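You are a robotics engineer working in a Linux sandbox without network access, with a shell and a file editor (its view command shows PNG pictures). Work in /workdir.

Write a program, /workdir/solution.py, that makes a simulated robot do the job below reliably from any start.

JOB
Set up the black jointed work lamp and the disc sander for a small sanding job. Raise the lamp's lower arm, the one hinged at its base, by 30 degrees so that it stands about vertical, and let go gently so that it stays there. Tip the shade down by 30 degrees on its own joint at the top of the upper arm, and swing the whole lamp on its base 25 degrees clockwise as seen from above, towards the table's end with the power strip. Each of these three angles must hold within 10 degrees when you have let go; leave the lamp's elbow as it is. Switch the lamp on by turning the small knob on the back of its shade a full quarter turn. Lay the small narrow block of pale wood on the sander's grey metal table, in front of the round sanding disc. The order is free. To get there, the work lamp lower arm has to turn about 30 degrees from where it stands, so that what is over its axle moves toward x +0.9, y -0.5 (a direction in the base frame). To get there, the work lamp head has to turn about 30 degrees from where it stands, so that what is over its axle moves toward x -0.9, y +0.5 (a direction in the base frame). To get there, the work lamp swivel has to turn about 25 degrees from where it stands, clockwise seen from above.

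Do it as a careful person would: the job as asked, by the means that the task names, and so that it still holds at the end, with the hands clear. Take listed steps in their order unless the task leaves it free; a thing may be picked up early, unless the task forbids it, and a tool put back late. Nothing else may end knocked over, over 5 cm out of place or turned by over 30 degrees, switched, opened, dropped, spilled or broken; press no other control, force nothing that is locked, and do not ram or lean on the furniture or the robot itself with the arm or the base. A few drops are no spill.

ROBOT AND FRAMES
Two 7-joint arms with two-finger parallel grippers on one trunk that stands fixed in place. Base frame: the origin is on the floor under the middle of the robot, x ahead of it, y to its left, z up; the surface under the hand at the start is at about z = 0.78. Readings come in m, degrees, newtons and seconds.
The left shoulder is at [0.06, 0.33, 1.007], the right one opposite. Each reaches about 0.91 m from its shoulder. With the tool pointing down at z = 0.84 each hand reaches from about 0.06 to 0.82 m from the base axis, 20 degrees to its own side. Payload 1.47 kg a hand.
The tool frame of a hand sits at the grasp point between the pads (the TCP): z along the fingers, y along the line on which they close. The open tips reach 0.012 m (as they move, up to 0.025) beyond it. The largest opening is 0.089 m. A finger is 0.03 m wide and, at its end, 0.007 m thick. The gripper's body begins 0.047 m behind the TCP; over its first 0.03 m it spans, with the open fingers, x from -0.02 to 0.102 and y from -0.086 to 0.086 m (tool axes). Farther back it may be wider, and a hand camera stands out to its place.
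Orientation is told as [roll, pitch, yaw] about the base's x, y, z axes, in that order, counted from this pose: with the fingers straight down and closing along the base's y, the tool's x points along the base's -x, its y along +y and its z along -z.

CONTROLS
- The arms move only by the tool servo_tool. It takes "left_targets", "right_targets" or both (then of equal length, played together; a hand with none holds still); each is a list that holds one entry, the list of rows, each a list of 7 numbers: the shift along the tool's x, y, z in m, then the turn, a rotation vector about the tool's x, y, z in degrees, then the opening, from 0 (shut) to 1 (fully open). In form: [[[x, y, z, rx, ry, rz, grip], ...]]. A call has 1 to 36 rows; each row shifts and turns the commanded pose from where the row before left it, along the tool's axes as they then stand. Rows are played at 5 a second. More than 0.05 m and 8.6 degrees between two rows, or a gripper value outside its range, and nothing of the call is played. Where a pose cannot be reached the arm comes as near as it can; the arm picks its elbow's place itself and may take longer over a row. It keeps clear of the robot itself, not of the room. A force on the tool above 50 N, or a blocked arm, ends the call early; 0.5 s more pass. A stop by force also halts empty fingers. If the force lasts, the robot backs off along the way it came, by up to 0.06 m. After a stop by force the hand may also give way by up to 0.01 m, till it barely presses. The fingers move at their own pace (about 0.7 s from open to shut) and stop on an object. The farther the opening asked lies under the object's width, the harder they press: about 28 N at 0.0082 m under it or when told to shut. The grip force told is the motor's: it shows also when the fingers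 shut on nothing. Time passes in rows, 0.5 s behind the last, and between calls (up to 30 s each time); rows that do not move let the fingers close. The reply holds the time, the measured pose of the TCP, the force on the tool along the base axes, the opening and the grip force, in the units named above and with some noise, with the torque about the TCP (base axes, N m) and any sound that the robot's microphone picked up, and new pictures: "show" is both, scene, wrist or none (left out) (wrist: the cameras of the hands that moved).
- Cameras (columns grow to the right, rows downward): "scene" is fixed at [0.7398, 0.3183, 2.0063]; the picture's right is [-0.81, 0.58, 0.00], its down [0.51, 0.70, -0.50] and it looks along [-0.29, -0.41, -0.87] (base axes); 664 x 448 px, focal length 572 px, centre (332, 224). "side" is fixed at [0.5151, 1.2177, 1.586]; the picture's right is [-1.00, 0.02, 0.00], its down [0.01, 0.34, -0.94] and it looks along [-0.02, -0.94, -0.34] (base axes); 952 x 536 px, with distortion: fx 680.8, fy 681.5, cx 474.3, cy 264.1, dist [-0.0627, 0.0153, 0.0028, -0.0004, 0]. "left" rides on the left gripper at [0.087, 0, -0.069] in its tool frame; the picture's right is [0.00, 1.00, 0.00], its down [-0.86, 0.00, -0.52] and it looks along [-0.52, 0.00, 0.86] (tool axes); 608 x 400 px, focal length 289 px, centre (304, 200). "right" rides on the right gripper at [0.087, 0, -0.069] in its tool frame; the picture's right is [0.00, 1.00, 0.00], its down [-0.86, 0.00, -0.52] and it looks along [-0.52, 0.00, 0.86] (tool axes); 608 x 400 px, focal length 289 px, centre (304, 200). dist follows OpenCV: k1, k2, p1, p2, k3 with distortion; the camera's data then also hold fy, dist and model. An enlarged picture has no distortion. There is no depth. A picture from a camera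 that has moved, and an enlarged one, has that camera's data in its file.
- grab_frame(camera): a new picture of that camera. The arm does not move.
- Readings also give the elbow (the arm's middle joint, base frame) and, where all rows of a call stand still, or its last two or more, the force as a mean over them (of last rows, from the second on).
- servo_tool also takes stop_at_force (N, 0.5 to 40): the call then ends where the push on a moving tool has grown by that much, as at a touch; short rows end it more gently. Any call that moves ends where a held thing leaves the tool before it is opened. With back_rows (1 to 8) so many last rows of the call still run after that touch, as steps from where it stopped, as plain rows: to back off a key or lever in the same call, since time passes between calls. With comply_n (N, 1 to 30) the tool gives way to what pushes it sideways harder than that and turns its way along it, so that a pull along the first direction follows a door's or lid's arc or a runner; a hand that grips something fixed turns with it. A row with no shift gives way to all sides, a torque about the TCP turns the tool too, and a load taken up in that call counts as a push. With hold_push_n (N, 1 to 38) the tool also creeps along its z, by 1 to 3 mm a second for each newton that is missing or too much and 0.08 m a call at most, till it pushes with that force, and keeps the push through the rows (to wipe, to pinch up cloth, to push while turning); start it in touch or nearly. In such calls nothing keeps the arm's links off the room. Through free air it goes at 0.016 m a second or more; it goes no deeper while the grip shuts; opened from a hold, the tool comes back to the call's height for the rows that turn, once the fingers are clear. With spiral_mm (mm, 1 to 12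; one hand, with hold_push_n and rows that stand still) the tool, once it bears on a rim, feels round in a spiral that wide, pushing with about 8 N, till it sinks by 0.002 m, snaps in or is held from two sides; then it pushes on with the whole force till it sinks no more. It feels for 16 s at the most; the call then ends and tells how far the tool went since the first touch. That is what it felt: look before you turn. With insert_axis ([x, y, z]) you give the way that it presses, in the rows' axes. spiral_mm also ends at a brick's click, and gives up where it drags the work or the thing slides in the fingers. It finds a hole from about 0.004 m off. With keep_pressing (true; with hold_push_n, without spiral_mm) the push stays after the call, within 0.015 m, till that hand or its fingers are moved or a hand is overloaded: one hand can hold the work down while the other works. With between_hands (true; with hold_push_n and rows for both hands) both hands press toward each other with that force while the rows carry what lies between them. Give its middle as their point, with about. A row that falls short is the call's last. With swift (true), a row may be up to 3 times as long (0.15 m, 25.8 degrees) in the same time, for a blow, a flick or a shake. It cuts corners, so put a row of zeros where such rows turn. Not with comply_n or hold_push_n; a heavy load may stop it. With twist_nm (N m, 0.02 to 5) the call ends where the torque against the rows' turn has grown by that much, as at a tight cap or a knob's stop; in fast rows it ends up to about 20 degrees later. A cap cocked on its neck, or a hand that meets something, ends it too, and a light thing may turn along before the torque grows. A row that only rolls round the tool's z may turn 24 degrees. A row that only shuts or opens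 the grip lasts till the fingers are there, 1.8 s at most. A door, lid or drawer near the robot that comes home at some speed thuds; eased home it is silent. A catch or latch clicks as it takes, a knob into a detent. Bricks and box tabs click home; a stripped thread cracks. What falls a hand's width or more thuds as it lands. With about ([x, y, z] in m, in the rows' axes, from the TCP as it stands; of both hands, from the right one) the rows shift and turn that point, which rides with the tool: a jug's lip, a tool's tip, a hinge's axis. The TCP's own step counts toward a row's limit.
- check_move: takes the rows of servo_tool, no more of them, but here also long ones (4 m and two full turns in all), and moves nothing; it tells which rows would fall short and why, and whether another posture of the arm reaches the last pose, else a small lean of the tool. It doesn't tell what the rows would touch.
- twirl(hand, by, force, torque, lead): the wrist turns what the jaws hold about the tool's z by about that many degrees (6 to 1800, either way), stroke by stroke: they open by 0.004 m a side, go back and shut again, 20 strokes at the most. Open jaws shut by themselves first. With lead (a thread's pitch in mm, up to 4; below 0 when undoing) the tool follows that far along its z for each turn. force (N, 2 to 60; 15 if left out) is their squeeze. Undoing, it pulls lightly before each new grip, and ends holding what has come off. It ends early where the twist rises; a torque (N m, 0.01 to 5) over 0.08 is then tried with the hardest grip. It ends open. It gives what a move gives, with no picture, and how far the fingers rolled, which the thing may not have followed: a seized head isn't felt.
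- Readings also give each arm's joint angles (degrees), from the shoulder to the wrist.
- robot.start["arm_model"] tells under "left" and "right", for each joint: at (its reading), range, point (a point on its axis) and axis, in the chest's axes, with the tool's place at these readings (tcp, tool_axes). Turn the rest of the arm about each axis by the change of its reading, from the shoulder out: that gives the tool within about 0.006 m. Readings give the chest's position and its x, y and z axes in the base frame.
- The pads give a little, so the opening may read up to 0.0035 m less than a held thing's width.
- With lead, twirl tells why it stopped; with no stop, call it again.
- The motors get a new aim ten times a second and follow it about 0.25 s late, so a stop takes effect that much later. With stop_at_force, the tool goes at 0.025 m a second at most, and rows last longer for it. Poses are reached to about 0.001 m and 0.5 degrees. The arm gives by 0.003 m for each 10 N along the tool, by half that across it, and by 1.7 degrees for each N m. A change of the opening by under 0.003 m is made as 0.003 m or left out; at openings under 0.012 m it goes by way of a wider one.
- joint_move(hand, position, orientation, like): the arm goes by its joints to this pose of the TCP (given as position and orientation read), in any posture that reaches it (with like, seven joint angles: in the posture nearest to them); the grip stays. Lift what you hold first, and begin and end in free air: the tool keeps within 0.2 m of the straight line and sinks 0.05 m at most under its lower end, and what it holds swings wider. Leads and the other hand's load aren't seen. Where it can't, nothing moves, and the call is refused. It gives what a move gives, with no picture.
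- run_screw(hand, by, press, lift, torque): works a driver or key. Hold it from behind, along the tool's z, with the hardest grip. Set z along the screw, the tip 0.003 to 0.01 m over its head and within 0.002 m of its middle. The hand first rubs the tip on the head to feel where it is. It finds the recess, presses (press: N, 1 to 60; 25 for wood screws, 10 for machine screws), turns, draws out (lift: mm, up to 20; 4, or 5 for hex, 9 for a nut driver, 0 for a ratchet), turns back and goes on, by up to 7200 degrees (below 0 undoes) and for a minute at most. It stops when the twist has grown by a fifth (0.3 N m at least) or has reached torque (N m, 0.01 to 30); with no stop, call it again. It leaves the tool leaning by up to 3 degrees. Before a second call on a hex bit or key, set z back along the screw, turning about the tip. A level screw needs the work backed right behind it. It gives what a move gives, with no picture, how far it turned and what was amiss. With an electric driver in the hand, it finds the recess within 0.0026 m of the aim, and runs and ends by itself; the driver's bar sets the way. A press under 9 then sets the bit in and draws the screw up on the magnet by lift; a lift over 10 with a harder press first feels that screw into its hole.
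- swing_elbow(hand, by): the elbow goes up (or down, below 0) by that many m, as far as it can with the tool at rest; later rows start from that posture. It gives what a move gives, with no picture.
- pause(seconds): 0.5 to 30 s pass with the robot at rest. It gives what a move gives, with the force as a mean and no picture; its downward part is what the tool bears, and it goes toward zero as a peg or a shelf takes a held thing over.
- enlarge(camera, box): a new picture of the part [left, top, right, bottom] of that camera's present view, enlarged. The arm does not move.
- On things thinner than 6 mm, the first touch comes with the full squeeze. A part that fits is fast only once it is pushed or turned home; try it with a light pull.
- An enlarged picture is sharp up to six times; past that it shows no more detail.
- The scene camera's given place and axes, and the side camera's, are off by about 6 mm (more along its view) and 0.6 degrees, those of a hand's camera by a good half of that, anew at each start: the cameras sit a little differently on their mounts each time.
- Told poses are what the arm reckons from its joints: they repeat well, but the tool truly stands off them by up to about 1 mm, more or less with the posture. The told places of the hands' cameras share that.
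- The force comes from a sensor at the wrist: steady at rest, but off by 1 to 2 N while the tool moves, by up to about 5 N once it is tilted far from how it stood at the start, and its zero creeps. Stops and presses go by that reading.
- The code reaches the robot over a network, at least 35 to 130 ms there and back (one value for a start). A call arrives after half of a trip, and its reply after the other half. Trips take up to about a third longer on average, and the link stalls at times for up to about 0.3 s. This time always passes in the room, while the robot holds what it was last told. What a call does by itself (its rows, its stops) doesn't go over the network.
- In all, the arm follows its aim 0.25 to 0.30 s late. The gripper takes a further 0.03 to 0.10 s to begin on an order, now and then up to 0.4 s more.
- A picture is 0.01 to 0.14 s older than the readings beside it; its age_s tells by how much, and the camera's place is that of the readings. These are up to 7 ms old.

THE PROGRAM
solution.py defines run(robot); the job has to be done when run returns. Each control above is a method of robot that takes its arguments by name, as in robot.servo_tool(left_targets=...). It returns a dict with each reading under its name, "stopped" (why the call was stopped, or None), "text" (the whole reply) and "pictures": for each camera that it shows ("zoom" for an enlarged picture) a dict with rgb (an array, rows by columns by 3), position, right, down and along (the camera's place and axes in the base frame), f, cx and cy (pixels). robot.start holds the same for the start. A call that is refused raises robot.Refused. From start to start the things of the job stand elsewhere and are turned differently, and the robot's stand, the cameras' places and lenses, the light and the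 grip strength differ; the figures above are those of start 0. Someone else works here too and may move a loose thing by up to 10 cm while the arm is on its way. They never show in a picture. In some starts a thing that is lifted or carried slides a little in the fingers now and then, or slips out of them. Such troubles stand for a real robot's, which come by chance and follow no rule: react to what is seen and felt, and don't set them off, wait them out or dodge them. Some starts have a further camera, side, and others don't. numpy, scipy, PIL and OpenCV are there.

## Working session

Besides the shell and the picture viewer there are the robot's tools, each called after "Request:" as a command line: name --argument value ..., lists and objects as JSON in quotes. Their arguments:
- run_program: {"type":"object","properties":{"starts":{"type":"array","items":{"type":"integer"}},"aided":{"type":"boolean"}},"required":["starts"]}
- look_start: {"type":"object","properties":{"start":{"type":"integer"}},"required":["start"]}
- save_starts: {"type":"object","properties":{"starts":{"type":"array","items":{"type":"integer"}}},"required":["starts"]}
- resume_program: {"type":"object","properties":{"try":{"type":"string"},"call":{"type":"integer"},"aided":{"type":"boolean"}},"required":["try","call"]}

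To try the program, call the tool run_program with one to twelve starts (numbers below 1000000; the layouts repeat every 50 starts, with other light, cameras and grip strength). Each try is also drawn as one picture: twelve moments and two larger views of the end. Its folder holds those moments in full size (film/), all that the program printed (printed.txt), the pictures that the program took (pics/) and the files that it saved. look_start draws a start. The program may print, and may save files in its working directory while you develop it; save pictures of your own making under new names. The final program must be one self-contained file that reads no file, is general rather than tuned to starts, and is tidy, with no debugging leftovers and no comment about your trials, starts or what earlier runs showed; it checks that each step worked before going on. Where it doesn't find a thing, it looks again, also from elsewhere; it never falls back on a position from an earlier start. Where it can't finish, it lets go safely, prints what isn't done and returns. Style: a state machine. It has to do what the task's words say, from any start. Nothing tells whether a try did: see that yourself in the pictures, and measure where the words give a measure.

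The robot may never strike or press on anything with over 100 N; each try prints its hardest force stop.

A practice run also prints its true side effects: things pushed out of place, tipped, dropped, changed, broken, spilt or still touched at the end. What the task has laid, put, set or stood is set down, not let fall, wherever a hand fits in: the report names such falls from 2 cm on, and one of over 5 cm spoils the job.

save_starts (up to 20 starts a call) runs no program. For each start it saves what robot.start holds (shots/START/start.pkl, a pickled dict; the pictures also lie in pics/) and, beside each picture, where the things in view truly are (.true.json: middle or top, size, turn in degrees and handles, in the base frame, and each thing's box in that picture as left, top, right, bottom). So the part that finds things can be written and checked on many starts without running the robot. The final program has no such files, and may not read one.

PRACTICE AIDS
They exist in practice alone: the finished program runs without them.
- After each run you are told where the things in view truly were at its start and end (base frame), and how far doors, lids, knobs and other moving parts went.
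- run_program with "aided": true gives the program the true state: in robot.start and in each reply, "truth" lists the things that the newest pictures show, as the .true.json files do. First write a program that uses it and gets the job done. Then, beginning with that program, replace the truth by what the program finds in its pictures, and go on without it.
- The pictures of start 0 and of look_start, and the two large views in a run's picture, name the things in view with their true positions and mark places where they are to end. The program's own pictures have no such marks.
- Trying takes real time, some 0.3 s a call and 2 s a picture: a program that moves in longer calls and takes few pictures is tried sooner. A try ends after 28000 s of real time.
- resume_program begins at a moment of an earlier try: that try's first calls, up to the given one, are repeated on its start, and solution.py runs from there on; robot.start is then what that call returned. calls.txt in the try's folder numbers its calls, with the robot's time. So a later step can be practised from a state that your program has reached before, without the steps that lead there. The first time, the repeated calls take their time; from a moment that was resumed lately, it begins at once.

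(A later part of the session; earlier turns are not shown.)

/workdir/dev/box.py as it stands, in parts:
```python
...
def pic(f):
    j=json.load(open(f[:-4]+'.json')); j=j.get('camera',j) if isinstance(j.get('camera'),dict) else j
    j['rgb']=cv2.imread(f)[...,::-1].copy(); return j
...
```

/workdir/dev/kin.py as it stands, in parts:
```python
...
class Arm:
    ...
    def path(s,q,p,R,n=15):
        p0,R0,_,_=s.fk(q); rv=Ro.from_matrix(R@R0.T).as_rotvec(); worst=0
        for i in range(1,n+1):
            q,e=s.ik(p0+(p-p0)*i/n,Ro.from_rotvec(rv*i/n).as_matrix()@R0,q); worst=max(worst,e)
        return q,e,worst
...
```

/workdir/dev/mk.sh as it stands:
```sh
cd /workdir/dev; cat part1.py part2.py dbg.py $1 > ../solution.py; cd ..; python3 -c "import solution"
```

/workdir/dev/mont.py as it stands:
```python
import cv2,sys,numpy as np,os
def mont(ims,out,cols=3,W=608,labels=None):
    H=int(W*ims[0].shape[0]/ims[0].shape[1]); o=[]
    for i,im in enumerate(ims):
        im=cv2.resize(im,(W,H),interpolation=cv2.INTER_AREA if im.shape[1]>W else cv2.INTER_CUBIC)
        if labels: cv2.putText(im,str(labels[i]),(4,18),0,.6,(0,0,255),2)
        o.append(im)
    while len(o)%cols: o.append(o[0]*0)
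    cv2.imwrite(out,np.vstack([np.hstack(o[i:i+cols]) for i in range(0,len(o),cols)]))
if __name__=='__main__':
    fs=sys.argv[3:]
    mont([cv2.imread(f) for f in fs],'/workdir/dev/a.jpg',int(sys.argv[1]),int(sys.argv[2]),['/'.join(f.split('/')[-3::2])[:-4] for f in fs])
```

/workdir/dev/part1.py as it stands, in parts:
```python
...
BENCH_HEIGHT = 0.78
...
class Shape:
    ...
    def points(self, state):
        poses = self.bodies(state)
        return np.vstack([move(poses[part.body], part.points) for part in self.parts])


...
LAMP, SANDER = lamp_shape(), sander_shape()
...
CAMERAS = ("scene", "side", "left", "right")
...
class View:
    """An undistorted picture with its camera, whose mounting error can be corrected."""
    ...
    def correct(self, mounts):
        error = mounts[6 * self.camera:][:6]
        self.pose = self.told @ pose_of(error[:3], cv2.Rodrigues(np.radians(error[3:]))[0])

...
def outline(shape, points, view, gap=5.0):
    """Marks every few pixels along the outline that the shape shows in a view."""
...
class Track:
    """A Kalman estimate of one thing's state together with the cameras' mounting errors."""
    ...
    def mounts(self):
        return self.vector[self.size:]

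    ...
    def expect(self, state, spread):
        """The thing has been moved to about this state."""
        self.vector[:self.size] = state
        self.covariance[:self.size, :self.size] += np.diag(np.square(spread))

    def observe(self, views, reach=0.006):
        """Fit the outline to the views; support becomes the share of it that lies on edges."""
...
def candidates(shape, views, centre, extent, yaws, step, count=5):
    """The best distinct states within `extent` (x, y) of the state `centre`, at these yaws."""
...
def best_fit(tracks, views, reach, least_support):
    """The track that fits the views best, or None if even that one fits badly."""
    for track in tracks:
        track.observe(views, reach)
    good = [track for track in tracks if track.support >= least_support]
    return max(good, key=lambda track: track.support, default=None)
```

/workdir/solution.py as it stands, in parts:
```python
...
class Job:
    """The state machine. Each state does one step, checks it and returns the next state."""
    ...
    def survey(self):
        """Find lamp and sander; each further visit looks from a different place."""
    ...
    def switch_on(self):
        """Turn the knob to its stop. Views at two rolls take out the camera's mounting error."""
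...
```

Request:
run_program --starts '[32,33,34,35,36,37,38,39]'

```text
start 32: the program ran to its end; ended at 35 s after 40 calls; force stops 0; side effects: none; picture: runs/025_start32/film.png
truly, at the start (base frame, m): work lamp lower arm middle [0.828, -0.126, 0.997], turned to 0.0 degrees (shut -35.0, open 10.0); work lamp head middle [0.521, 0.056, 1.24], turned to 0.0 degrees (shut -40.0, open 40.0); work lamp swivel middle [0.915, -0.19, 0.824], turned to 22.0 degrees (shut -46.0, open 40.0); work lamp switch middle [0.52, 0.122, 1.29], turned to 0.0 degrees (shut 0.0, open 90.0); wood scrap middle [0.431, -0.361, 0.793], turned 46.0 degrees; disc sander table middle [0.484, 0.148, 0.859], turned to 0.0 degrees (shut 0.0, open 22.0); disc sander disc middle [0.553, 0.16, 0.913], turned to 0.0 degrees (shut 0.0, open 360.0)
truly, at the end (base frame, m): work lamp lower arm middle [0.828, -0.126, 0.997], turned to 0.0 degrees (shut -35.0, open 10.0); work lamp head middle [0.521, 0.056, 1.24], turned to 0.0 degrees (shut -40.0, open 40.0); work lamp swivel middle [0.915, -0.19, 0.824], turned to 22.0 degrees (shut -46.0, open 40.0); work lamp switch middle [0.52, 0.122, 1.29], turned to 0.0 degrees (shut 0.0, open 90.0); wood scrap middle [0.431, -0.361, 0.793], turned 46.0 degrees; disc sander table middle [0.484, 0.148, 0.859], turned to 0.0 degrees (shut 0.0, open 22.0); work lamp upper arm middle [0.666, -0.033, 1.224], turned to 0.0 degrees (shut -40.0, open 15.0); disc sander disc middle [0.553, 0.16, 0.913], turned to 0.0 degrees (shut 0.0, open 360.0)
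truly, parts that move: work lamp lower arm turns from -35 (shut) to 10 (open) degrees: 0 at the start, 0 to 0 on the way, 0 at the end; work lamp head turns from -40 (shut) to 40 (open) degrees: 0 at the start, 0 to 0 on the way, 0 at the end; work lamp swivel turns from -46 (shut) to 40 (open) degrees: 22 at the start, 22 to 22 on the way, 22 at the end; work lamp switch turns from 0 (shut) to 90 (open) degrees: 0 at the start, 0 to 0 on the way, 0 at the end; disc sander table turns from 0 (shut) to 22 (open) degrees: 0 at the start, 0 to 0 on the way, 0 at the end; disc sander disc turns from 0 (shut) to 360 (open) degrees: 0 at the start, 0 to 0 on the way, 0 at the end; work lamp upper arm turns from -40 (shut) to 15 (open) degrees: 0 at the start, 0 to 0 on the way, 0 at the end
switch_on: the lamp is not where it should be
switch_on: the lamp is not where it should be
switch_on: the lamp is not where it should be
switch_on: the lamp is not where it should be
switch_on: the lamp is not where it should be
switch_on: the lamp is not where it should be
switch_on: the lamp is not where it should be
switch_on: the lamp is not where it should be
switch_on: the lamp is not where it should be
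switch_on: the lamp is not where it should be
switch_on: the lamp is not where it should be
switch_on: the lamp is not where it should be
Not done: lay the block on the sander's table; raise the lower arm by 30 degrees; swing the lamp by 25 degrees; switch the lamp on; tip the shade by 30 degrees

start 33: the program ran to its end; ended at 194 s after 116 calls; force stops 0; side effects: none; picture: runs/025_start33/film.png
truly, at the start (base frame, m): work lamp lower arm middle [0.778, -0.176, 0.997], turned to 0.0 degrees (shut -35.0, open 10.0); work lamp head middle [0.471, 0.006, 1.24], turned to 0.0 degrees (shut -40.0, open 40.0); work lamp swivel middle [0.865, -0.24, 0.824], turned to 22.0 degrees (shut -46.0, open 40.0); work lamp switch middle [0.47, 0.072, 1.29], turned to 0.0 degrees (shut 0.0, open 90.0); wood scrap middle [0.413, -0.454, 0.793], turned 154.0 degrees; disc sander table middle [0.434, 0.098, 0.859], turned to 0.0 degrees (shut 0.0, open 22.0); work lamp upper arm middle [0.616, -0.083, 1.224], turned to 0.0 degrees (shut -40.0, open 15.0); disc sander disc middle [0.503, 0.11, 0.913], turned to 0.0 degrees (shut 0.0, open 360.0); power strip switch middle [0.415, 0.478, 0.838], turned to 36.0 degrees (shut 0.0, open 36.0)
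truly, at the end (base frame, m): work lamp lower arm middle [0.865, -0.223, 1.028], turned to -28.5 degrees (shut -35.0, open 10.0); work lamp head middle [0.762, -0.068, 1.356], turned to 28.3 degrees (shut -40.0, open 40.0); work lamp swivel middle [0.865, -0.24, 0.824], turned to -4.4 degrees (shut -46.0, open 40.0); work lamp switch middle [0.791, -0.009, 1.405], turned to 89.7 degrees (shut 0.0, open 90.0); wood scrap middle [0.439, 0.097, 0.885], turned -176.0 degrees; disc sander table middle [0.434, 0.098, 0.859], turned to 0.0 degrees (shut 0.0, open 22.0)
truly, parts that move: work lamp lower arm turns from -35 (shut) to 10 (open) degrees: 0 at the start, -28.5 to 0 on the way, -28.5 at the end; work lamp head turns from -40 (shut) to 40 (open) degrees: 0 at the start, 0 to 28.3 on the way, 28.3 at the end; work lamp swivel turns from -46 (shut) to 40 (open) degrees: 22 at the start, -4.4 to 22 on the way, -4.4 at the end; work lamp switch turns from 0 (shut) to 90 (open) degrees: 0 at the start, 0 to 89.7 on the way, 89.7 at the end; disc sander table turns from 0 (shut) to 22 (open) degrees: 0 at the start, 0 to 0 on the way, 0 at the end; work lamp upper arm turns from -40 (shut) to 15 (open) degrees: 0 at the start, 0 to 0.3 on the way, 0.3 at the end; disc sander disc turns from 0 (shut) to 360 (open) degrees: 0 at the start, 0 to 0 on the way, 0 at the end; power strip switch turns from 0 (shut) to 36 (open) degrees: 36 at the start, 36 to 36 on the way, 36 at the end
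pick_block: the block has gone
The job is done.

start 34: the program ran to its end; ended at 46 s after 52 calls; force stops 0; side effects: none; picture: runs/025_start34/film.png
truly, at the start (base frame, m): work lamp lower arm middle [0.778, -0.026, 0.997], turned to 0.0 degrees (shut -35.0, open 10.0); work lamp head middle [0.471, 0.156, 1.24], turned to 0.0 degrees (shut -40.0, open 40.0); work lamp swivel middle [0.865, -0.09, 0.824], turned to 22.0 degrees (shut -46.0, open 40.0); work lamp switch middle [0.47, 0.222, 1.29], turned to 0.0 degrees (shut 0.0, open 90.0); wood scrap middle [0.723, -0.363, 0.793], turned -74.0 degrees; disc sander table middle [0.434, 0.248, 0.859], turned to 0.0 degrees (shut 0.0, open 22.0); disc sander disc middle [0.503, 0.26, 0.913], turned to 0.0 degrees (shut 0.0, open 360.0); work lamp upper arm middle [0.616, 0.067, 1.224], turned to 0.0 degrees (shut -40.0, open 15.0)
truly, at the end (base frame, m): work lamp lower arm middle [0.778, -0.026, 0.997], turned to 0.0 degrees (shut -35.0, open 10.0); work lamp head middle [0.471, 0.156, 1.24], turned to 0.0 degrees (shut -40.0, open 40.0); work lamp swivel middle [0.865, -0.09, 0.824], turned to 22.0 degrees (shut -46.0, open 40.0); work lamp switch middle [0.47, 0.222, 1.29], turned to 0.0 degrees (shut 0.0, open 90.0); wood scrap middle [0.723, -0.363, 0.793], turned -74.0 degrees; disc sander table middle [0.434, 0.248, 0.859], turned to 0.0 degrees (shut 0.0, open 22.0); work lamp upper arm middle [0.616, 0.067, 1.224], turned to 0.0 degrees (shut -40.0, open 15.0); disc sander disc middle [0.503, 0.26, 0.913], turned to 0.0 degrees (shut 0.0, open 360.0)
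truly, parts that move: work lamp lower arm turns from -35 (shut) to 10 (open) degrees: 0 at the start, 0 to 0 on the way, 0 at the end; work lamp head turns from -40 (shut) to 40 (open) degrees: 0 at the start, 0 to 0 on the way, 0 at the end; work lamp swivel turns from -46 (shut) to 40 (open) degrees: 22 at the start, 22 to 22 on the way, 22 at the end; work lamp switch turns from 0 (shut) to 90 (open) degrees: 0 at the start, 0 to 0 on the way, 0 at the end; disc sander table turns from 0 (shut) to 22 (open) degrees: 0 at the start, 0 to 0 on the way, 0 at the end; disc sander disc turns from 0 (shut) to 360 (open) degrees: 0 at the start, 0 to 0 on the way, 0 at the end; work lamp upper arm turns from -40 (shut) to 15 (open) degrees: 0 at the start, 0 to 0 on the way, 0 at the end
switch_on: the left hand fell short
switch_on: the left hand fell short
switch_on: the left hand fell short
switch_on: the left hand fell short
switch_on: the left hand fell short
switch_on: the left hand fell short
switch_on: the left hand fell short
switch_on: the left hand fell short
switch_on: the left hand fell short
switch_on: the left hand fell short
switch_on: the left hand fell short
switch_on: the left hand fell short
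Not done: lay the block on the sander's table; raise the lower arm by 30 degrees; swing the lamp by 25 degrees; switch the lamp on; tip the shade by 30 degrees

start 35: the program ran to its end; ended at 159 s after 100 calls; force stops 0; side effects: none; picture: runs/025_start35/film.png
truly, at the start (base frame, m): work lamp lower arm middle [0.778, -0.176, 0.997], turned to 0.0 degrees (shut -35.0, open 10.0); work lamp head middle [0.471, 0.006, 1.24], turned to 0.0 degrees (shut -40.0, open 40.0); work lamp swivel middle [0.865, -0.24, 0.824], turned to 22.0 degrees (shut -46.0, open 40.0); work lamp switch middle [0.47, 0.072, 1.29], turned to 0.0 degrees (shut 0.0, open 90.0); wood scrap middle [0.382, -0.462, 0.793], turned 126.0 degrees; disc sander table middle [0.434, 0.098, 0.859], turned to 0.0 degrees (shut 0.0, open 22.0); work lamp upper arm middle [0.616, -0.083, 1.224], turned to 0.0 degrees (shut -40.0, open 15.0); disc sander disc middle [0.503, 0.11, 0.913], turned to 0.0 degrees (shut 0.0, open 360.0); power strip switch middle [0.415, 0.478, 0.838], turned to 36.0 degrees (shut 0.0, open 36.0); belt cleaning block middle [0.4, -0.37, 0.8], turned -180.0 degrees
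truly, at the end (base frame, m): work lamp lower arm middle [0.865, -0.223, 1.028], turned to -28.5 degrees (shut -35.0, open 10.0); work lamp head middle [0.762, -0.069, 1.354], turned to 29.5 degrees (shut -40.0, open 40.0); work lamp swivel middle [0.865, -0.24, 0.824], turned to -4.5 degrees (shut -46.0, open 40.0); work lamp switch middle [0.791, -0.009, 1.402], turned to 89.6 degrees (shut 0.0, open 90.0); wood scrap middle [0.438, 0.099, 0.885], turned -175.0 degrees; disc sander table middle [0.434, 0.098, 0.859], turned to 0.0 degrees (shut 0.0, open 22.0); belt cleaning block middle [0.4, -0.37, 0.8], turned -180.0 degrees
truly, parts that move: work lamp lower arm turns from -35 (shut) to 10 (open) degrees: 0 at the start, -28.5 to 0 on the way, -28.5 at the end; work lamp head turns from -40 (shut) to 40 (open) degrees: 0 at the start, 0 to 29.5 on the way, 29.5 at the end; work lamp swivel turns from -46 (shut) to 40 (open) degrees: 22 at the start, -4.5 to 22 on the way, -4.5 at the end; work lamp switch turns from 0 (shut) to 90 (open) degrees: 0 at the start, 0 to 89.6 on the way, 89.6 at the end; disc sander table turns from 0 (shut) to 22 (open) degrees: 0 at the start, 0 to 0 on the way, 0 at the end; work lamp upper arm turns from -40 (shut) to 15 (open) degrees: 0 at the start, 0 to 0.3 on the way, 0.3 at the end; disc sander disc turns from 0 (shut) to 360 (open) degrees: 0 at the start, 0 to 0 on the way, 0 at the end; power strip switch turns from 0 (shut) to 36 (open) degrees: 36 at the start, 36 to 36 on the way, 36 at the end
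The job is done.

start 36: the program ran to its end; ended at 208 s after 125 calls; force stops 0; side effects: none; picture: runs/025_start36/film.png
truly, at the start (base frame, m): work lamp lower arm middle [0.828, -0.076, 0.997], turned to 0.0 degrees (shut -35.0, open 10.0); work lamp head middle [0.521, 0.106, 1.24], turned to 0.0 degrees (shut -40.0, open 40.0); work lamp swivel middle [0.915, -0.14, 0.824], turned to 22.0 degrees (shut -46.0, open 40.0); work lamp switch middle [0.52, 0.172, 1.29], turned to 0.0 degrees (shut 0.0, open 90.0); wood scrap middle [0.554, -0.183, 0.793], turned 60.0 degrees; disc sander table middle [0.484, 0.198, 0.859], turned to 0.0 degrees (shut 0.0, open 22.0); disc sander disc middle [0.553, 0.21, 0.913], turned to 0.0 degrees (shut 0.0, open 360.0)
truly, at the end (base frame, m): work lamp lower arm middle [0.914, -0.123, 1.028], turned to -28.3 degrees (shut -35.0, open 10.0); work lamp head middle [0.808, 0.032, 1.354], turned to 29.0 degrees (shut -40.0, open 40.0); work lamp swivel middle [0.915, -0.14, 0.824], turned to -3.6 degrees (shut -46.0, open 40.0); work lamp switch middle [0.836, 0.092, 1.403], turned to 89.8 degrees (shut 0.0, open 90.0); wood scrap middle [0.483, 0.193, 0.885], turned -176.0 degrees; disc sander table middle [0.484, 0.198, 0.859], turned to 0.0 degrees (shut 0.0, open 22.0)
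truly, parts that move: work lamp lower arm turns from -35 (shut) to 10 (open) degrees: 0 at the start, -28.3 to 0 on the way, -28.3 at the end; work lamp head turns from -40 (shut) to 40 (open) degrees: 0 at the start, 0 to 29 on the way, 29 at the end; work lamp swivel turns from -46 (shut) to 40 (open) degrees: 22 at the start, -3.6 to 22 on the way, -3.6 at the end; work lamp switch turns from 0 (shut) to 90 (open) degrees: 0 at the start, 0 to 89.8 on the way, 89.8 at the end; disc sander table turns from 0 (shut) to 22 (open) degrees: 0 at the start, 0 to 0 on the way, 0 at the end; disc sander disc turns from 0 (shut) to 360 (open) degrees: 0 at the start, 0 to 0 on the way, 0 at the end; work lamp upper arm turns from -40 (shut) to 15 (open) degrees: 0 at the start, 0 to 0.3 on the way, 0.3 at the end; disc sander switch turns from 0 (shut) to 36 (open) degrees: -0 at the start, -0 to -0 on the way, -0 at the end
pick_block: the block is not between the fingers
The job is done.

start 37: the program ran to its end; ended at 169 s after 101 calls; force stops 0; side effects: none; picture: runs/025_start37/film.png
truly, at the start (base frame, m): work lamp lower arm middle [0.828, -0.126, 0.997], turned to 0.0 degrees (shut -35.0, open 10.0); work lamp head middle [0.521, 0.056, 1.24], turned to 0.0 degrees (shut -40.0, open 40.0); work lamp swivel middle [0.915, -0.19, 0.824], turned to 22.0 degrees (shut -46.0, open 40.0); work lamp switch middle [0.52, 0.122, 1.29], turned to 0.0 degrees (shut 0.0, open 90.0); wood scrap middle [0.54, -0.502, 0.793], turned 24.0 degrees; disc sander table middle [0.484, 0.148, 0.859], turned to 0.0 degrees (shut 0.0, open 22.0); disc sander disc middle [0.553, 0.16, 0.913], turned to 0.0 degrees (shut 0.0, open 360.0)
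truly, at the end (base frame, m): work lamp lower arm middle [0.914, -0.171, 1.028], turned to -27.9 degrees (shut -35.0, open 10.0); work lamp head middle [0.809, -0.016, 1.35], turned to 30.3 degrees (shut -40.0, open 40.0); work lamp swivel middle [0.915, -0.19, 0.824], turned to -4.1 degrees (shut -46.0, open 40.0); work lamp switch middle [0.837, 0.046, 1.398], turned to 89.5 degrees (shut 0.0, open 90.0); wood scrap middle [0.482, 0.14, 0.885], turned -175.0 degrees; disc sander table middle [0.484, 0.148, 0.859], turned to 0.0 degrees (shut 0.0, open 22.0)
truly, parts that move: work lamp lower arm turns from -35 (shut) to 10 (open) degrees: 0 at the start, -27.9 to 0 on the way, -27.9 at the end; work lamp head turns from -40 (shut) to 40 (open) degrees: 0 at the start, 0 to 30.3 on the way, 30.3 at the end; work lamp swivel turns from -46 (shut) to 40 (open) degrees: 22 at the start, -4.3 to 22 on the way, -4.1 at the end; work lamp switch turns from 0 (shut) to 90 (open) degrees: 0 at the start, 0 to 89.5 on the way, 89.5 at the end; disc sander table turns from 0 (shut) to 22 (open) degrees: 0 at the start, 0 to 0 on the way, 0 at the end; disc sander disc turns from 0 (shut) to 360 (open) degrees: 0 at the start, 0 to 0 on the way, 0 at the end; work lamp upper arm turns from -40 (shut) to 15 (open) degrees: 0 at the start, 0 to 0.3 on the way, 0.3 at the end; disc sander switch turns from 0 (shut) to 36 (open) degrees: -0 at the start, -0 to -0 on the way, -0 at the end
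The job is done.

start 38: the program ran to its end; ended at 173 s after 102 calls; force stops 0; side effects: none; picture: runs/025_start38/film.png
truly, at the start (base frame, m): work lamp lower arm middle [0.778, -0.126, 0.997], turned to 0.0 degrees (shut -35.0, open 10.0); work lamp head middle [0.471, 0.056, 1.24], turned to 0.0 degrees (shut -40.0, open 40.0); work lamp swivel middle [0.865, -0.19, 0.824], turned to 22.0 degrees (shut -46.0, open 40.0); work lamp switch middle [0.47, 0.122, 1.29], turned to 0.0 degrees (shut 0.0, open 90.0); wood scrap middle [0.594, -0.536, 0.793], turned 2.0 degrees; disc sander table middle [0.434, 0.148, 0.859], turned to 0.0 degrees (shut 0.0, open 22.0); disc sander disc middle [0.503, 0.16, 0.913], turned to 0.0 degrees (shut 0.0, open 360.0); work lamp upper arm middle [0.616, -0.033, 1.224], turned to 0.0 degrees (shut -40.0, open 15.0); power strip switch middle [0.415, 0.528, 0.838], turned to 36.0 degrees (shut 0.0, open 36.0)
truly, at the end (base frame, m): work lamp lower arm middle [0.864, -0.172, 1.028], turned to -27.9 degrees (shut -35.0, open 10.0); work lamp head middle [0.758, -0.016, 1.351], turned to 29.9 degrees (shut -40.0, open 40.0); work lamp swivel middle [0.865, -0.19, 0.824], turned to -4.0 degrees (shut -46.0, open 40.0); work lamp switch middle [0.786, 0.046, 1.399], turned to 89.7 degrees (shut 0.0, open 90.0); wood scrap middle [0.434, 0.149, 0.885], turned -175.0 degrees; disc sander table middle [0.434, 0.148, 0.859], turned to 0.0 degrees (shut 0.0, open 22.0); power strip switch middle [0.415, 0.528, 0.838], turned to 36.0 degrees (shut 0.0, open 36.0)
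truly, parts that move: work lamp lower arm turns from -35 (shut) to 10 (open) degrees: 0 at the start, -27.9 to 0 on the way, -27.9 at the end; work lamp head turns from -40 (shut) to 40 (open) degrees: 0 at the start, 0 to 29.9 on the way, 29.9 at the end; work lamp swivel turns from -46 (shut) to 40 (open) degrees: 22 at the start, -4 to 22 on the way, -4 at the end; work lamp switch turns from 0 (shut) to 90 (open) degrees: 0 at the start, 0 to 89.7 on the way, 89.7 at the end; disc sander table turns from 0 (shut) to 22 (open) degrees: 0 at the start, 0 to 0 on the way, 0 at the end; disc sander disc turns from 0 (shut) to 360 (open) degrees: 0 at the start, 0 to 0 on the way, 0 at the end; work lamp upper arm turns from -40 (shut) to 15 (open) degrees: 0 at the start, 0 to 0.4 on the way, 0.4 at the end; power strip switch turns from 0 (shut) to 36 (open) degrees: 36 at the start, 36 to 36 on the way, 36 at the end
The job is done.

start 39: the program ran to its end; ended at 161 s after 101 calls; force stops 0; side effects: none; picture: runs/025_start39/film.png
truly, at the start (base frame, m): work lamp lower arm middle [0.778, -0.026, 0.997], turned to 0.0 degrees (shut -35.0, open 10.0); work lamp head middle [0.471, 0.156, 1.24], turned to 0.0 degrees (shut -40.0, open 40.0); work lamp swivel middle [0.865, -0.09, 0.824], turned to 22.0 degrees (shut -46.0, open 40.0); work lamp switch middle [0.47, 0.222, 1.29], turned to 0.0 degrees (shut 0.0, open 90.0); wood scrap middle [0.506, -0.371, 0.793], turned -62.0 degrees; disc sander table middle [0.434, 0.248, 0.859], turned to 0.0 degrees (shut 0.0, open 22.0); disc sander disc middle [0.503, 0.26, 0.913], turned to 0.0 degrees (shut 0.0, open 360.0); work lamp upper arm middle [0.616, 0.067, 1.224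], turned to 0.0 degrees (shut -40.0, open 15.0)
truly, at the end (base frame, m): work lamp lower arm middle [0.865, -0.073, 1.028], turned to -28.5 degrees (shut -35.0, open 10.0); work lamp head middle [0.763, 0.08, 1.351], turned to 30.8 degrees (shut -40.0, open 40.0); work lamp swivel middle [0.865, -0.09, 0.824], turned to -4.5 degrees (shut -46.0, open 40.0); work lamp switch middle [0.792, 0.141, 1.399], turned to 89.7 degrees (shut 0.0, open 90.0); wood scrap middle [0.442, 0.248, 0.885], turned 4.0 degrees; disc sander table middle [0.434, 0.248, 0.859], turned to 0.0 degrees (shut 0.0, open 22.0); power strip switch middle [0.415, 0.628, 0.838], turned to 36.0 degrees (shut 0.0, open 36.0)
truly, parts that move: work lamp lower arm turns from -35 (shut) to 10 (open) degrees: 0 at the start, -28.5 to 0 on the way, -28.5 at the end; work lamp head turns from -40 (shut) to 40 (open) degrees: 0 at the start, 0 to 30.8 on the way, 30.8 at the end; work lamp swivel turns from -46 (shut) to 40 (open) degrees: 22 at the start, -5.2 to 22 on the way, -4.5 at the end; work lamp switch turns from 0 (shut) to 90 (open) degrees: 0 at the start, 0 to 89.7 on the way, 89.7 at the end; disc sander table turns from 0 (shut) to 22 (open) degrees: 0 at the start, 0 to 0 on the way, 0 at the end; disc sander disc turns from 0 (shut) to 360 (open) degrees: 0 at the start, 0 to 0 on the way, 0 at the end; work lamp upper arm turns from -40 (shut) to 15 (open) degrees: 0 at the start, 0 to 0.4 on the way, 0.4 at the end; disc sander switch turns from 0 (shut) to 36 (open) degrees: -0 at the start, -0 to -0 on the way, -0 at the end
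The job is done.
```

```bash
cd /workdir; for s in 32 34; do ls runs/025_start$s/pics/*.png | head -12 | xargs -n1 basename | tr '\n' ' '; echo; head -12 runs/025_start$s/calls.txt | cut -c1-200; done; cat dev/box.py | head -30
```

```text
000_left.png 000_right.png 000_scene.png 000_side.png 001_left.png 002_right.png 003_scene.png 004_side.png 008_left.png 011_left.png 015_left.png 018_left.png 
1 0.1 s grab_frame
2 0.1 s grab_frame
3 0.2 s grab_frame
4 0.2 s grab_frame
5 8.2 s servo_tool
6 9.6 s servo_tool
7 9.6 s grab_frame
8 10.4 s servo_tool
9 11.8 s servo_tool
10 11.8 s grab_frame
11 12.7 s servo_tool
12 14.1 s servo_tool
000_left.png 000_right.png 000_scene.png 000_side.png 001_left.png 002_right.png 003_scene.png 004_side.png 008_left.png 012_left.png 017_left.png 022_left.png 
1 0.1 s grab_frame
2 0.2 s grab_frame
3 0.3 s grab_frame
4 0.3 s grab_frame
5 8.0 s servo_tool
6 9.4 s servo_tool
7 9.5 s grab_frame
8 10.4 s servo_tool
9 11.2 s servo_tool
10 12.6 s servo_tool
11 12.7 s grab_frame
12 13.6 s servo_tool
import sys,json; sys.path.insert(0,'/workdir/dev')
from part1 import *
from mont import mont
def pic(f):
    j=json.load(open(f[:-4]+'.json')); j=j.get('camera',j) if isinstance(j.get('camera'),dict) else j
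    j['rgb']=cv2.imread(f)[...,::-1].copy(); return j
def drawboxes(f,cam,origin,boxes,S=2):
    v=View(cam,pic(f)); im=np.clip(v.colour-12,0,255).astype(np.uint8)[...,::-1]; im=cv2.resize(im,None,fx=S,fy=S,interpolation=cv2.INTER_CUBIC)
    for i,(a,b) in enumerate(boxes):
        c=np.array(list(product(*zip(a,b))))+origin; col=[(0,0,255),(0,255,0),(255,0,0),(0,255,255),(255,0,255),(255,255,0)][i%6]
        for m in range(8):
            for k in (1,2,4):
                if not m&k:
                    px,dp=v.project(np.linspace(c[m],c[m|k],30)); px=px[dp>.03]
                    if len(px)>1: cv2.polylines(im,[np.round((px+.5)*S).astype(np.int32)],False,col,1,cv2.LINE_AA)
    return im
```

```bash
cd /workdir; cat > dev/lampfit.py <<'E'
import sys,glob; sys.path.insert(0,'/workdir/dev')
from box import *
np.set_printoptions(precision=3,suppress=True,linewidth=170)
def draw(v,tr,S=1):
    v.correct(tr.mounts); im=np.ascontiguousarray(np.clip(v.colour-12,0,255).astype(np.uint8)[...,::-1])
    m=outline(tr.shape,tr.shape.points(tr.state),v)
    for p in m.pixel: cv2.circle(im,tuple(np.rint(p).astype(int)),1,(0,0,255),-1)
    return im
def first_views(d):
    fs=[f for f in sorted(glob.glob(d+'/pics/00[1-4]_*.png'))]
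    by={f.split('_')[-1][:-4]:f for f in fs[::-1]}
    return [View(c,pic(by[c]),.0888 if c in('left','right') else None) for c in CAMERAS if c in by]
if __name__=='__main__':
    ims=[]
    for d in sys.argv[1:]:
        views=first_views(d)
        states=candidates(LAMP,views,np.array([0.85,-0.2,BENCH_HEIGHT,0,0,0,0]),(0.16,0.32),range(120,181,3),0.008)
        tr=[Track(LAMP,s,[0.02,0.02,0.004,4,1,1,1]) for s in states]
        b=best_fit(tr,views,0.008,0.65)
        for s,t in zip(states,tr): print(s[:4],t.state,round(t.support,2))
        print(b.mounts.reshape(4,6)); ims+=[draw(v,b) for v in views if v.camera!=3]
        for f in sorted(glob.glob(d+'/pics/*_left.png'))[2:4]:
            v=View('left',pic(f),.0888); ims.append(draw(v,b)); t=deepcopy(b); t.expect(t.state,[0,0,0,.2,.1,.1,.2]); t.observe([v],.006); print(f,t.state,round(t.support,2))
            if t.support>.5: b=t
    mont(ims,'/workdir/dev/a.jpg',5,400)
E
python3 dev/lampfit.py runs/025_start32 runs/025_start34
```

```text
[  0.926  -0.18    0.78  150.   ] [  0.924  -0.177   0.781 149.152  -0.081   0.195   0.588] 0.86
[  0.902  -0.22    0.78  144.   ] [  0.926  -0.199   0.781 148.553   0.151   0.121   0.383] 0.81
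[  0.974  -0.14    0.78  144.   ] [  0.981  -0.135   0.782 144.069   0.471  -0.197   1.087] 0.42
[  0.862  -0.22    0.78  120.   ] [  0.87   -0.216   0.782 120.652   0.124  -0.378  -2.157] 0.41
[  0.806  -0.26    0.78  120.   ] [  0.82   -0.255   0.777 121.008  -0.546   1.256   1.096] 0.3
[[-0.001  0.001 -0.003 -0.381 -0.686 -0.048]
 [ 0.002  0.003 -0.001 -0.339 -0.006 -0.12 ]
 [ 0.     0.     0.     0.     0.     0.   ]
 [-0.001 -0.     0.001  0.16  -0.282  0.111]]
runs/025_start32/pics/008_left.png [  0.917  -0.175   0.783 147.972  -0.522  -0.126   0.452] 0.46
runs/025_start32/pics/011_left.png [  0.918  -0.174   0.783 148.325  -0.561  -0.045   0.596] 0.43
[  0.854  -0.108   0.78  147.   ] [  0.858  -0.104   0.779 147.636   0.339  -0.475   0.028] 0.9
[  0.878  -0.068   0.78  153.   ] [  0.865  -0.082   0.781 149.743  -0.683   0.311   0.225] 0.9
[  0.83   -0.148   0.78  141.   ] [  0.834  -0.138   0.777 142.727   0.561  -0.639  -0.351] 0.79
[  0.806  -0.188   0.78  135.   ] [  0.809  -0.159   0.778 138.953  -0.455   0.741   0.973] 0.67
[  0.894  -0.028   0.78  159.   ] [  0.876  -0.053   0.781 153.184  -1.138   0.803   0.216] 0.8
[[-0.001  0.002  0.     0.148 -0.452  0.177]
 [ 0.001 -0.001  0.     0.147  0.151 -0.35 ]
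 [ 0.     0.     0.     0.     0.     0.   ]
 [ 0.     0.     0.     0.     0.     0.   ]]
runs/025_start34/pics/008_left.png [  0.862  -0.082   0.778 149.172  -0.539   0.254   0.063] 0.86
runs/025_start34/pics/012_left.png [  0.862  -0.083   0.778 149.133  -0.502   0.227  -0.045] 0.87
```

View /workdir/dev/a.jpg

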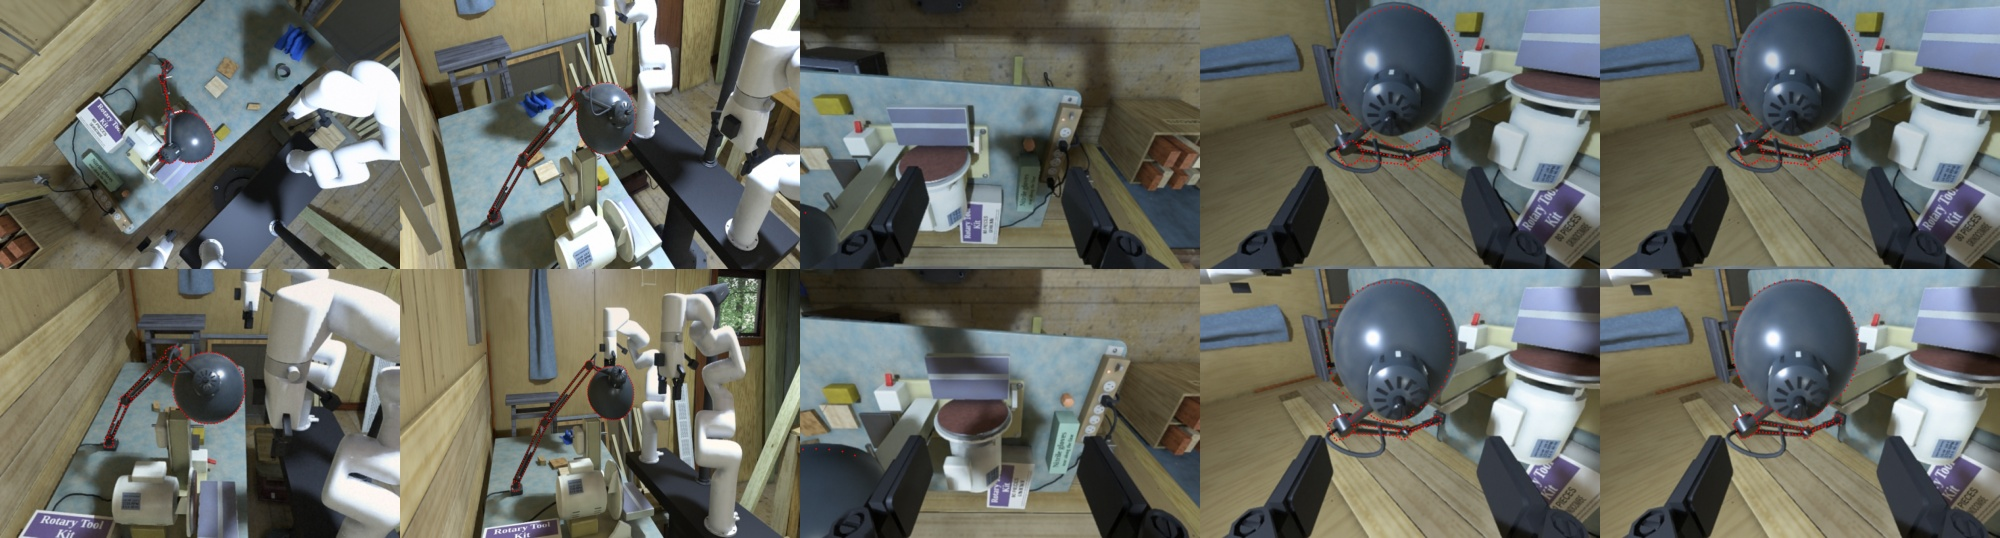

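```bash
cd /workdir; cp solution.py dev/solution_a44.py; cat > dev/x5.py <<'E'

def dev_main(r):
    job = Job(r); job.survey(); hand = job.left
    f = r.servo_tool
    def g(**k):
        x = f(**k); print('   TEXT', x['text'][:400].replace('\n', ' | ')); return x
    r.servo_tool = g
    try: job.switch_on()
    except Trouble as t: print(t)
E
sh dev/mk.sh x5.py
```

```text
(no output)
```

Request:
run_program --starts '[34]' --aided true

```text
start 34: the program ran to its end; ended at 19 s after 12 calls; force stops 0; side effects: none; picture: runs/026_start34/film.png
truly, at the start (base frame, m): work lamp lower arm middle [0.778, -0.026, 0.997], turned to 0.0 degrees (shut -35.0, open 10.0); work lamp head middle [0.471, 0.156, 1.24], turned to 0.0 degrees (shut -40.0, open 40.0); work lamp swivel middle [0.865, -0.09, 0.824], turned to 22.0 degrees (shut -46.0, open 40.0); work lamp switch middle [0.47, 0.222, 1.29], turned to 0.0 degrees (shut 0.0, open 90.0); wood scrap middle [0.723, -0.363, 0.793], turned -74.0 degrees; disc sander table middle [0.434, 0.248, 0.859], turned to 0.0 degrees (shut 0.0, open 22.0); disc sander disc middle [0.503, 0.26, 0.913], turned to 0.0 degrees (shut 0.0, open 360.0); work lamp upper arm middle [0.616, 0.067, 1.224], turned to 0.0 degrees (shut -40.0, open 15.0)
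truly, at the end (base frame, m): work lamp lower arm middle [0.778, -0.026, 0.997], turned to 0.0 degrees (shut -35.0, open 10.0); work lamp head middle [0.471, 0.156, 1.24], turned to 0.0 degrees (shut -40.0, open 40.0); work lamp swivel middle [0.865, -0.09, 0.824], turned to 22.0 degrees (shut -46.0, open 40.0); work lamp switch middle [0.47, 0.222, 1.29], turned to 0.0 degrees (shut 0.0, open 90.0); wood scrap middle [0.723, -0.363, 0.793], turned -74.0 degrees; disc sander table middle [0.434, 0.248, 0.859], turned to 0.0 degrees (shut 0.0, open 22.0); work lamp upper arm middle [0.616, 0.067, 1.224], turned to 0.0 degrees (shut -40.0, open 15.0); disc sander disc middle [0.503, 0.26, 0.913], turned to 0.0 degrees (shut 0.0, open 360.0)
truly, parts that move: work lamp lower arm turns from -35 (shut) to 10 (open) degrees: 0 at the start, 0 to 0 on the way, 0 at the end; work lamp head turns from -40 (shut) to 40 (open) degrees: 0 at the start, 0 to 0 on the way, 0 at the end; work lamp swivel turns from -46 (shut) to 40 (open) degrees: 22 at the start, 22 to 22 on the way, 22 at the end; work lamp switch turns from 0 (shut) to 90 (open) degrees: 0 at the start, 0 to 0 on the way, 0 at the end; disc sander table turns from 0 (shut) to 22 (open) degrees: 0 at the start, 0 to 0 on the way, 0 at the end; disc sander disc turns from 0 (shut) to 360 (open) degrees: 0 at the start, 0 to 0 on the way, 0 at the end; work lamp upper arm turns from -40 (shut) to 15 (open) degrees: 0 at the start, 0 to 0 on the way, 0 at the end
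the left hand fell short
```

```bash
cd /workdir; cut -c1-420 runs/026_start34/log.txt | head -30; cp dev/solution_a44.py solution.py
```

```text
== survey
   . jo r t 2.5 [ 0.5   -0.47   1.397] F [0.2, -0.1, 0.4] T [0.03, 0.08, -0.03] o 0.0888 [ 33 -34 -25 100 -47  60 -67]  
   . jo r t 4.9 [ 0.501 -0.464  1.541] F [0.4, -0.6, 0.2] T [-0.01, 0.08, 0.04] o 0.0888 [  7 -29 -22 102 -76   3  17]  
   . jo r t 7.5 [ 0.458 -0.395  1.41 ] F [0.2, -0.3, -0.1] T [0.01, 0.01, -0.01] o 0.0888 [ -18  -24  -20  103 -105  -52  102]  
   . se l t 8.6 [0.347 0.33  1.249] F [0.2, -0.1, 0.3] T [0.01, 0.04, -0.01] o 0.0888 [-58 -33  30  92  18 117 144]  
  lamp [  0.859  -0.102   0.779 147.61    0.287  -0.58    0.008] 0.9 sander [ 0.432  0.254  0.872 -0.032] 0.97
== switch_on
   . se l t 16.9 [0.469 0.282 1.336] F [0.2, 0.0, -0.3] T [-0.02, -0.01, -0.02] o 0.0888 [-148  -24   89   58   88  144  175]  
   TEXT t: 16.9 | left_position: [0.4695, 0.2817, 1.336] | left_orientation: [-49.7, 0.0, -3.6] | left_ft_force: [0.2, 0.0, -0.3] | left_wrist_torque: [-0.02, -0.01, -0.02] | left_opening: 0.0888 | left_grasp_force: 0.0 | left_joint angles: [-147.8, -24.1, 89.4, 58.2, 88.2, 143.8, 175.2] | left_elbow: [0.189, 0.311, 1.2749] | left hand out of reach, approached as far as the arm can: row 8 (row 8: joint 7 at its end (
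   . se l t 18.4 [0.469 0.282 1.336] F [0.1, 0.0, 0.0] T [0.02, -0.01, -0.01] o 0.0888 [-148  -24   89   58   88  144  175]  
   TEXT t: 18.4 | left_position: [0.4695, 0.2816, 1.3358] | left_orientation: [-49.8, 0.0, -3.6] | left_ft_force: [0.1, 0.0, 0.0] | left_mean force: [0.13, 0.03, -0.03] | left_wrist_torque: [0.02, -0.01, -0.01] | left_opening: 0.0888 | left_grasp_force: 0.0 | left_joint angles: [-147.7, -24.1, 89.4, 58.3, 88.1, 143.8, 175.2] | left_elbow: [0.189, 0.311, 1.2749] | right_position: [0.4576, -0.3949, 1.4101] | right_orie
  lamp [ 0.86  -0.095  0.778 21.501  0.328 -0.501 -0.052] sup 0.86 knob [0.467 0.213 1.282] TRUE [22.0, 0.0, 0.0, 0.0, 0.0] [0.47, 0.214, 1.284]
   . se l t 19.3 [0.469 0.28  1.336] F [0.3, -0.1, 0.6] T [0.1, 0.01, -0.03] o 0.0888 [-147  -24   89   58   88  144  175]  
   TEXT t: 19.3 | left_position: [0.4686, 0.28, 1.336] | left_orientation: [-49.3, 0.1, -3.6] | left_ft_force: [0.3, -0.1, 0.6] | left_wrist_torque: [0.1, 0.01, -0.03] | left_opening: 0.0888 | left_grasp_force: 0.0 | left_joint angles: [-147.1, -24.1, 89.0, 58.2, 87.7, 143.7, 175.2] | left_elbow: [0.1881, 0.31, 1.2749] | left hand out of reach, approached as far as the arm can: row 1 (row 1: joint 7 at its end (1 is 
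the left hand fell short
```

Request:
save_starts --starts '[20,21,22,23,24,25,26,27,28,29,30,31,32,33,34,35,36,37,38,39]'

```text
shots/20: start.pkl, pics/000_scene.true.json, pics/000_right.true.json, pics/000_left.true.json, pics/000_side.true.json
shots/21: start.pkl, pics/000_scene.true.json, pics/000_right.true.json, pics/000_left.true.json, pics/000_side.true.json
shots/22: start.pkl, pics/000_scene.true.json, pics/000_right.true.json, pics/000_left.true.json, pics/000_side.true.json
shots/23: start.pkl, pics/000_scene.true.json, pics/000_right.true.json, pics/000_left.true.json, pics/000_side.true.json
shots/24: start.pkl, pics/000_scene.true.json, pics/000_right.true.json, pics/000_left.true.json, pics/000_side.true.json
shots/25: start.pkl, pics/000_scene.true.json, pics/000_right.true.json, pics/000_left.true.json, pics/000_side.true.json
shots/26: start.pkl, pics/000_scene.true.json, pics/000_right.true.json, pics/000_left.true.json, pics/000_side.true.json
shots/27: start.pkl, pics/000_scene.true.json, pics/000_right.true.json, pics/000_left.true.json, pics/000_side.true.json
shots/28: start.pkl, pics/000_scene.true.json, pics/000_right.true.json, pics/000_left.true.json, pics/000_side.true.json
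shots/29: start.pkl, pics/000_scene.true.json, pics/000_right.true.json, pics/000_left.true.json, pics/000_side.true.json
shots/30: start.pkl, pics/000_scene.true.json, pics/000_right.true.json, pics/000_left.true.json, pics/000_side.true.json
shots/31: start.pkl, pics/000_scene.true.json, pics/000_right.true.json, pics/000_left.true.json, pics/000_side.true.json
shots/32: start.pkl, pics/000_scene.true.json, pics/000_right.true.json, pics/000_left.true.json, pics/000_side.true.json
shots/33: start.pkl, pics/000_scene.true.json, pics/000_right.true.json, pics/000_left.true.json, pics/000_side.true.json
shots/34: start.pkl, pics/000_scene.true.json, pics/000_right.true.json, pics/000_left.true.json, pics/000_side.true.json
shots/35: start.pkl, pics/000_scene.true.json, pics/000_right.true.json, pics/000_left.true.json, pics/000_side.true.json
shots/36: start.pkl, pics/000_scene.true.json, pics/000_right.true.json, pics/000_left.true.json, pics/000_side.true.json
shots/37: start.pkl, pics/000_scene.true.json, pics/000_right.true.json, pics/000_left.true.json, pics/000_side.true.json
shots/38: start.pkl, pics/000_scene.true.json, pics/000_right.true.json, pics/000_left.true.json, pics/000_side.true.json
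shots/39: start.pkl, pics/000_scene.true.json, pics/000_right.true.json, pics/000_left.true.json, pics/000_side.true.json
```

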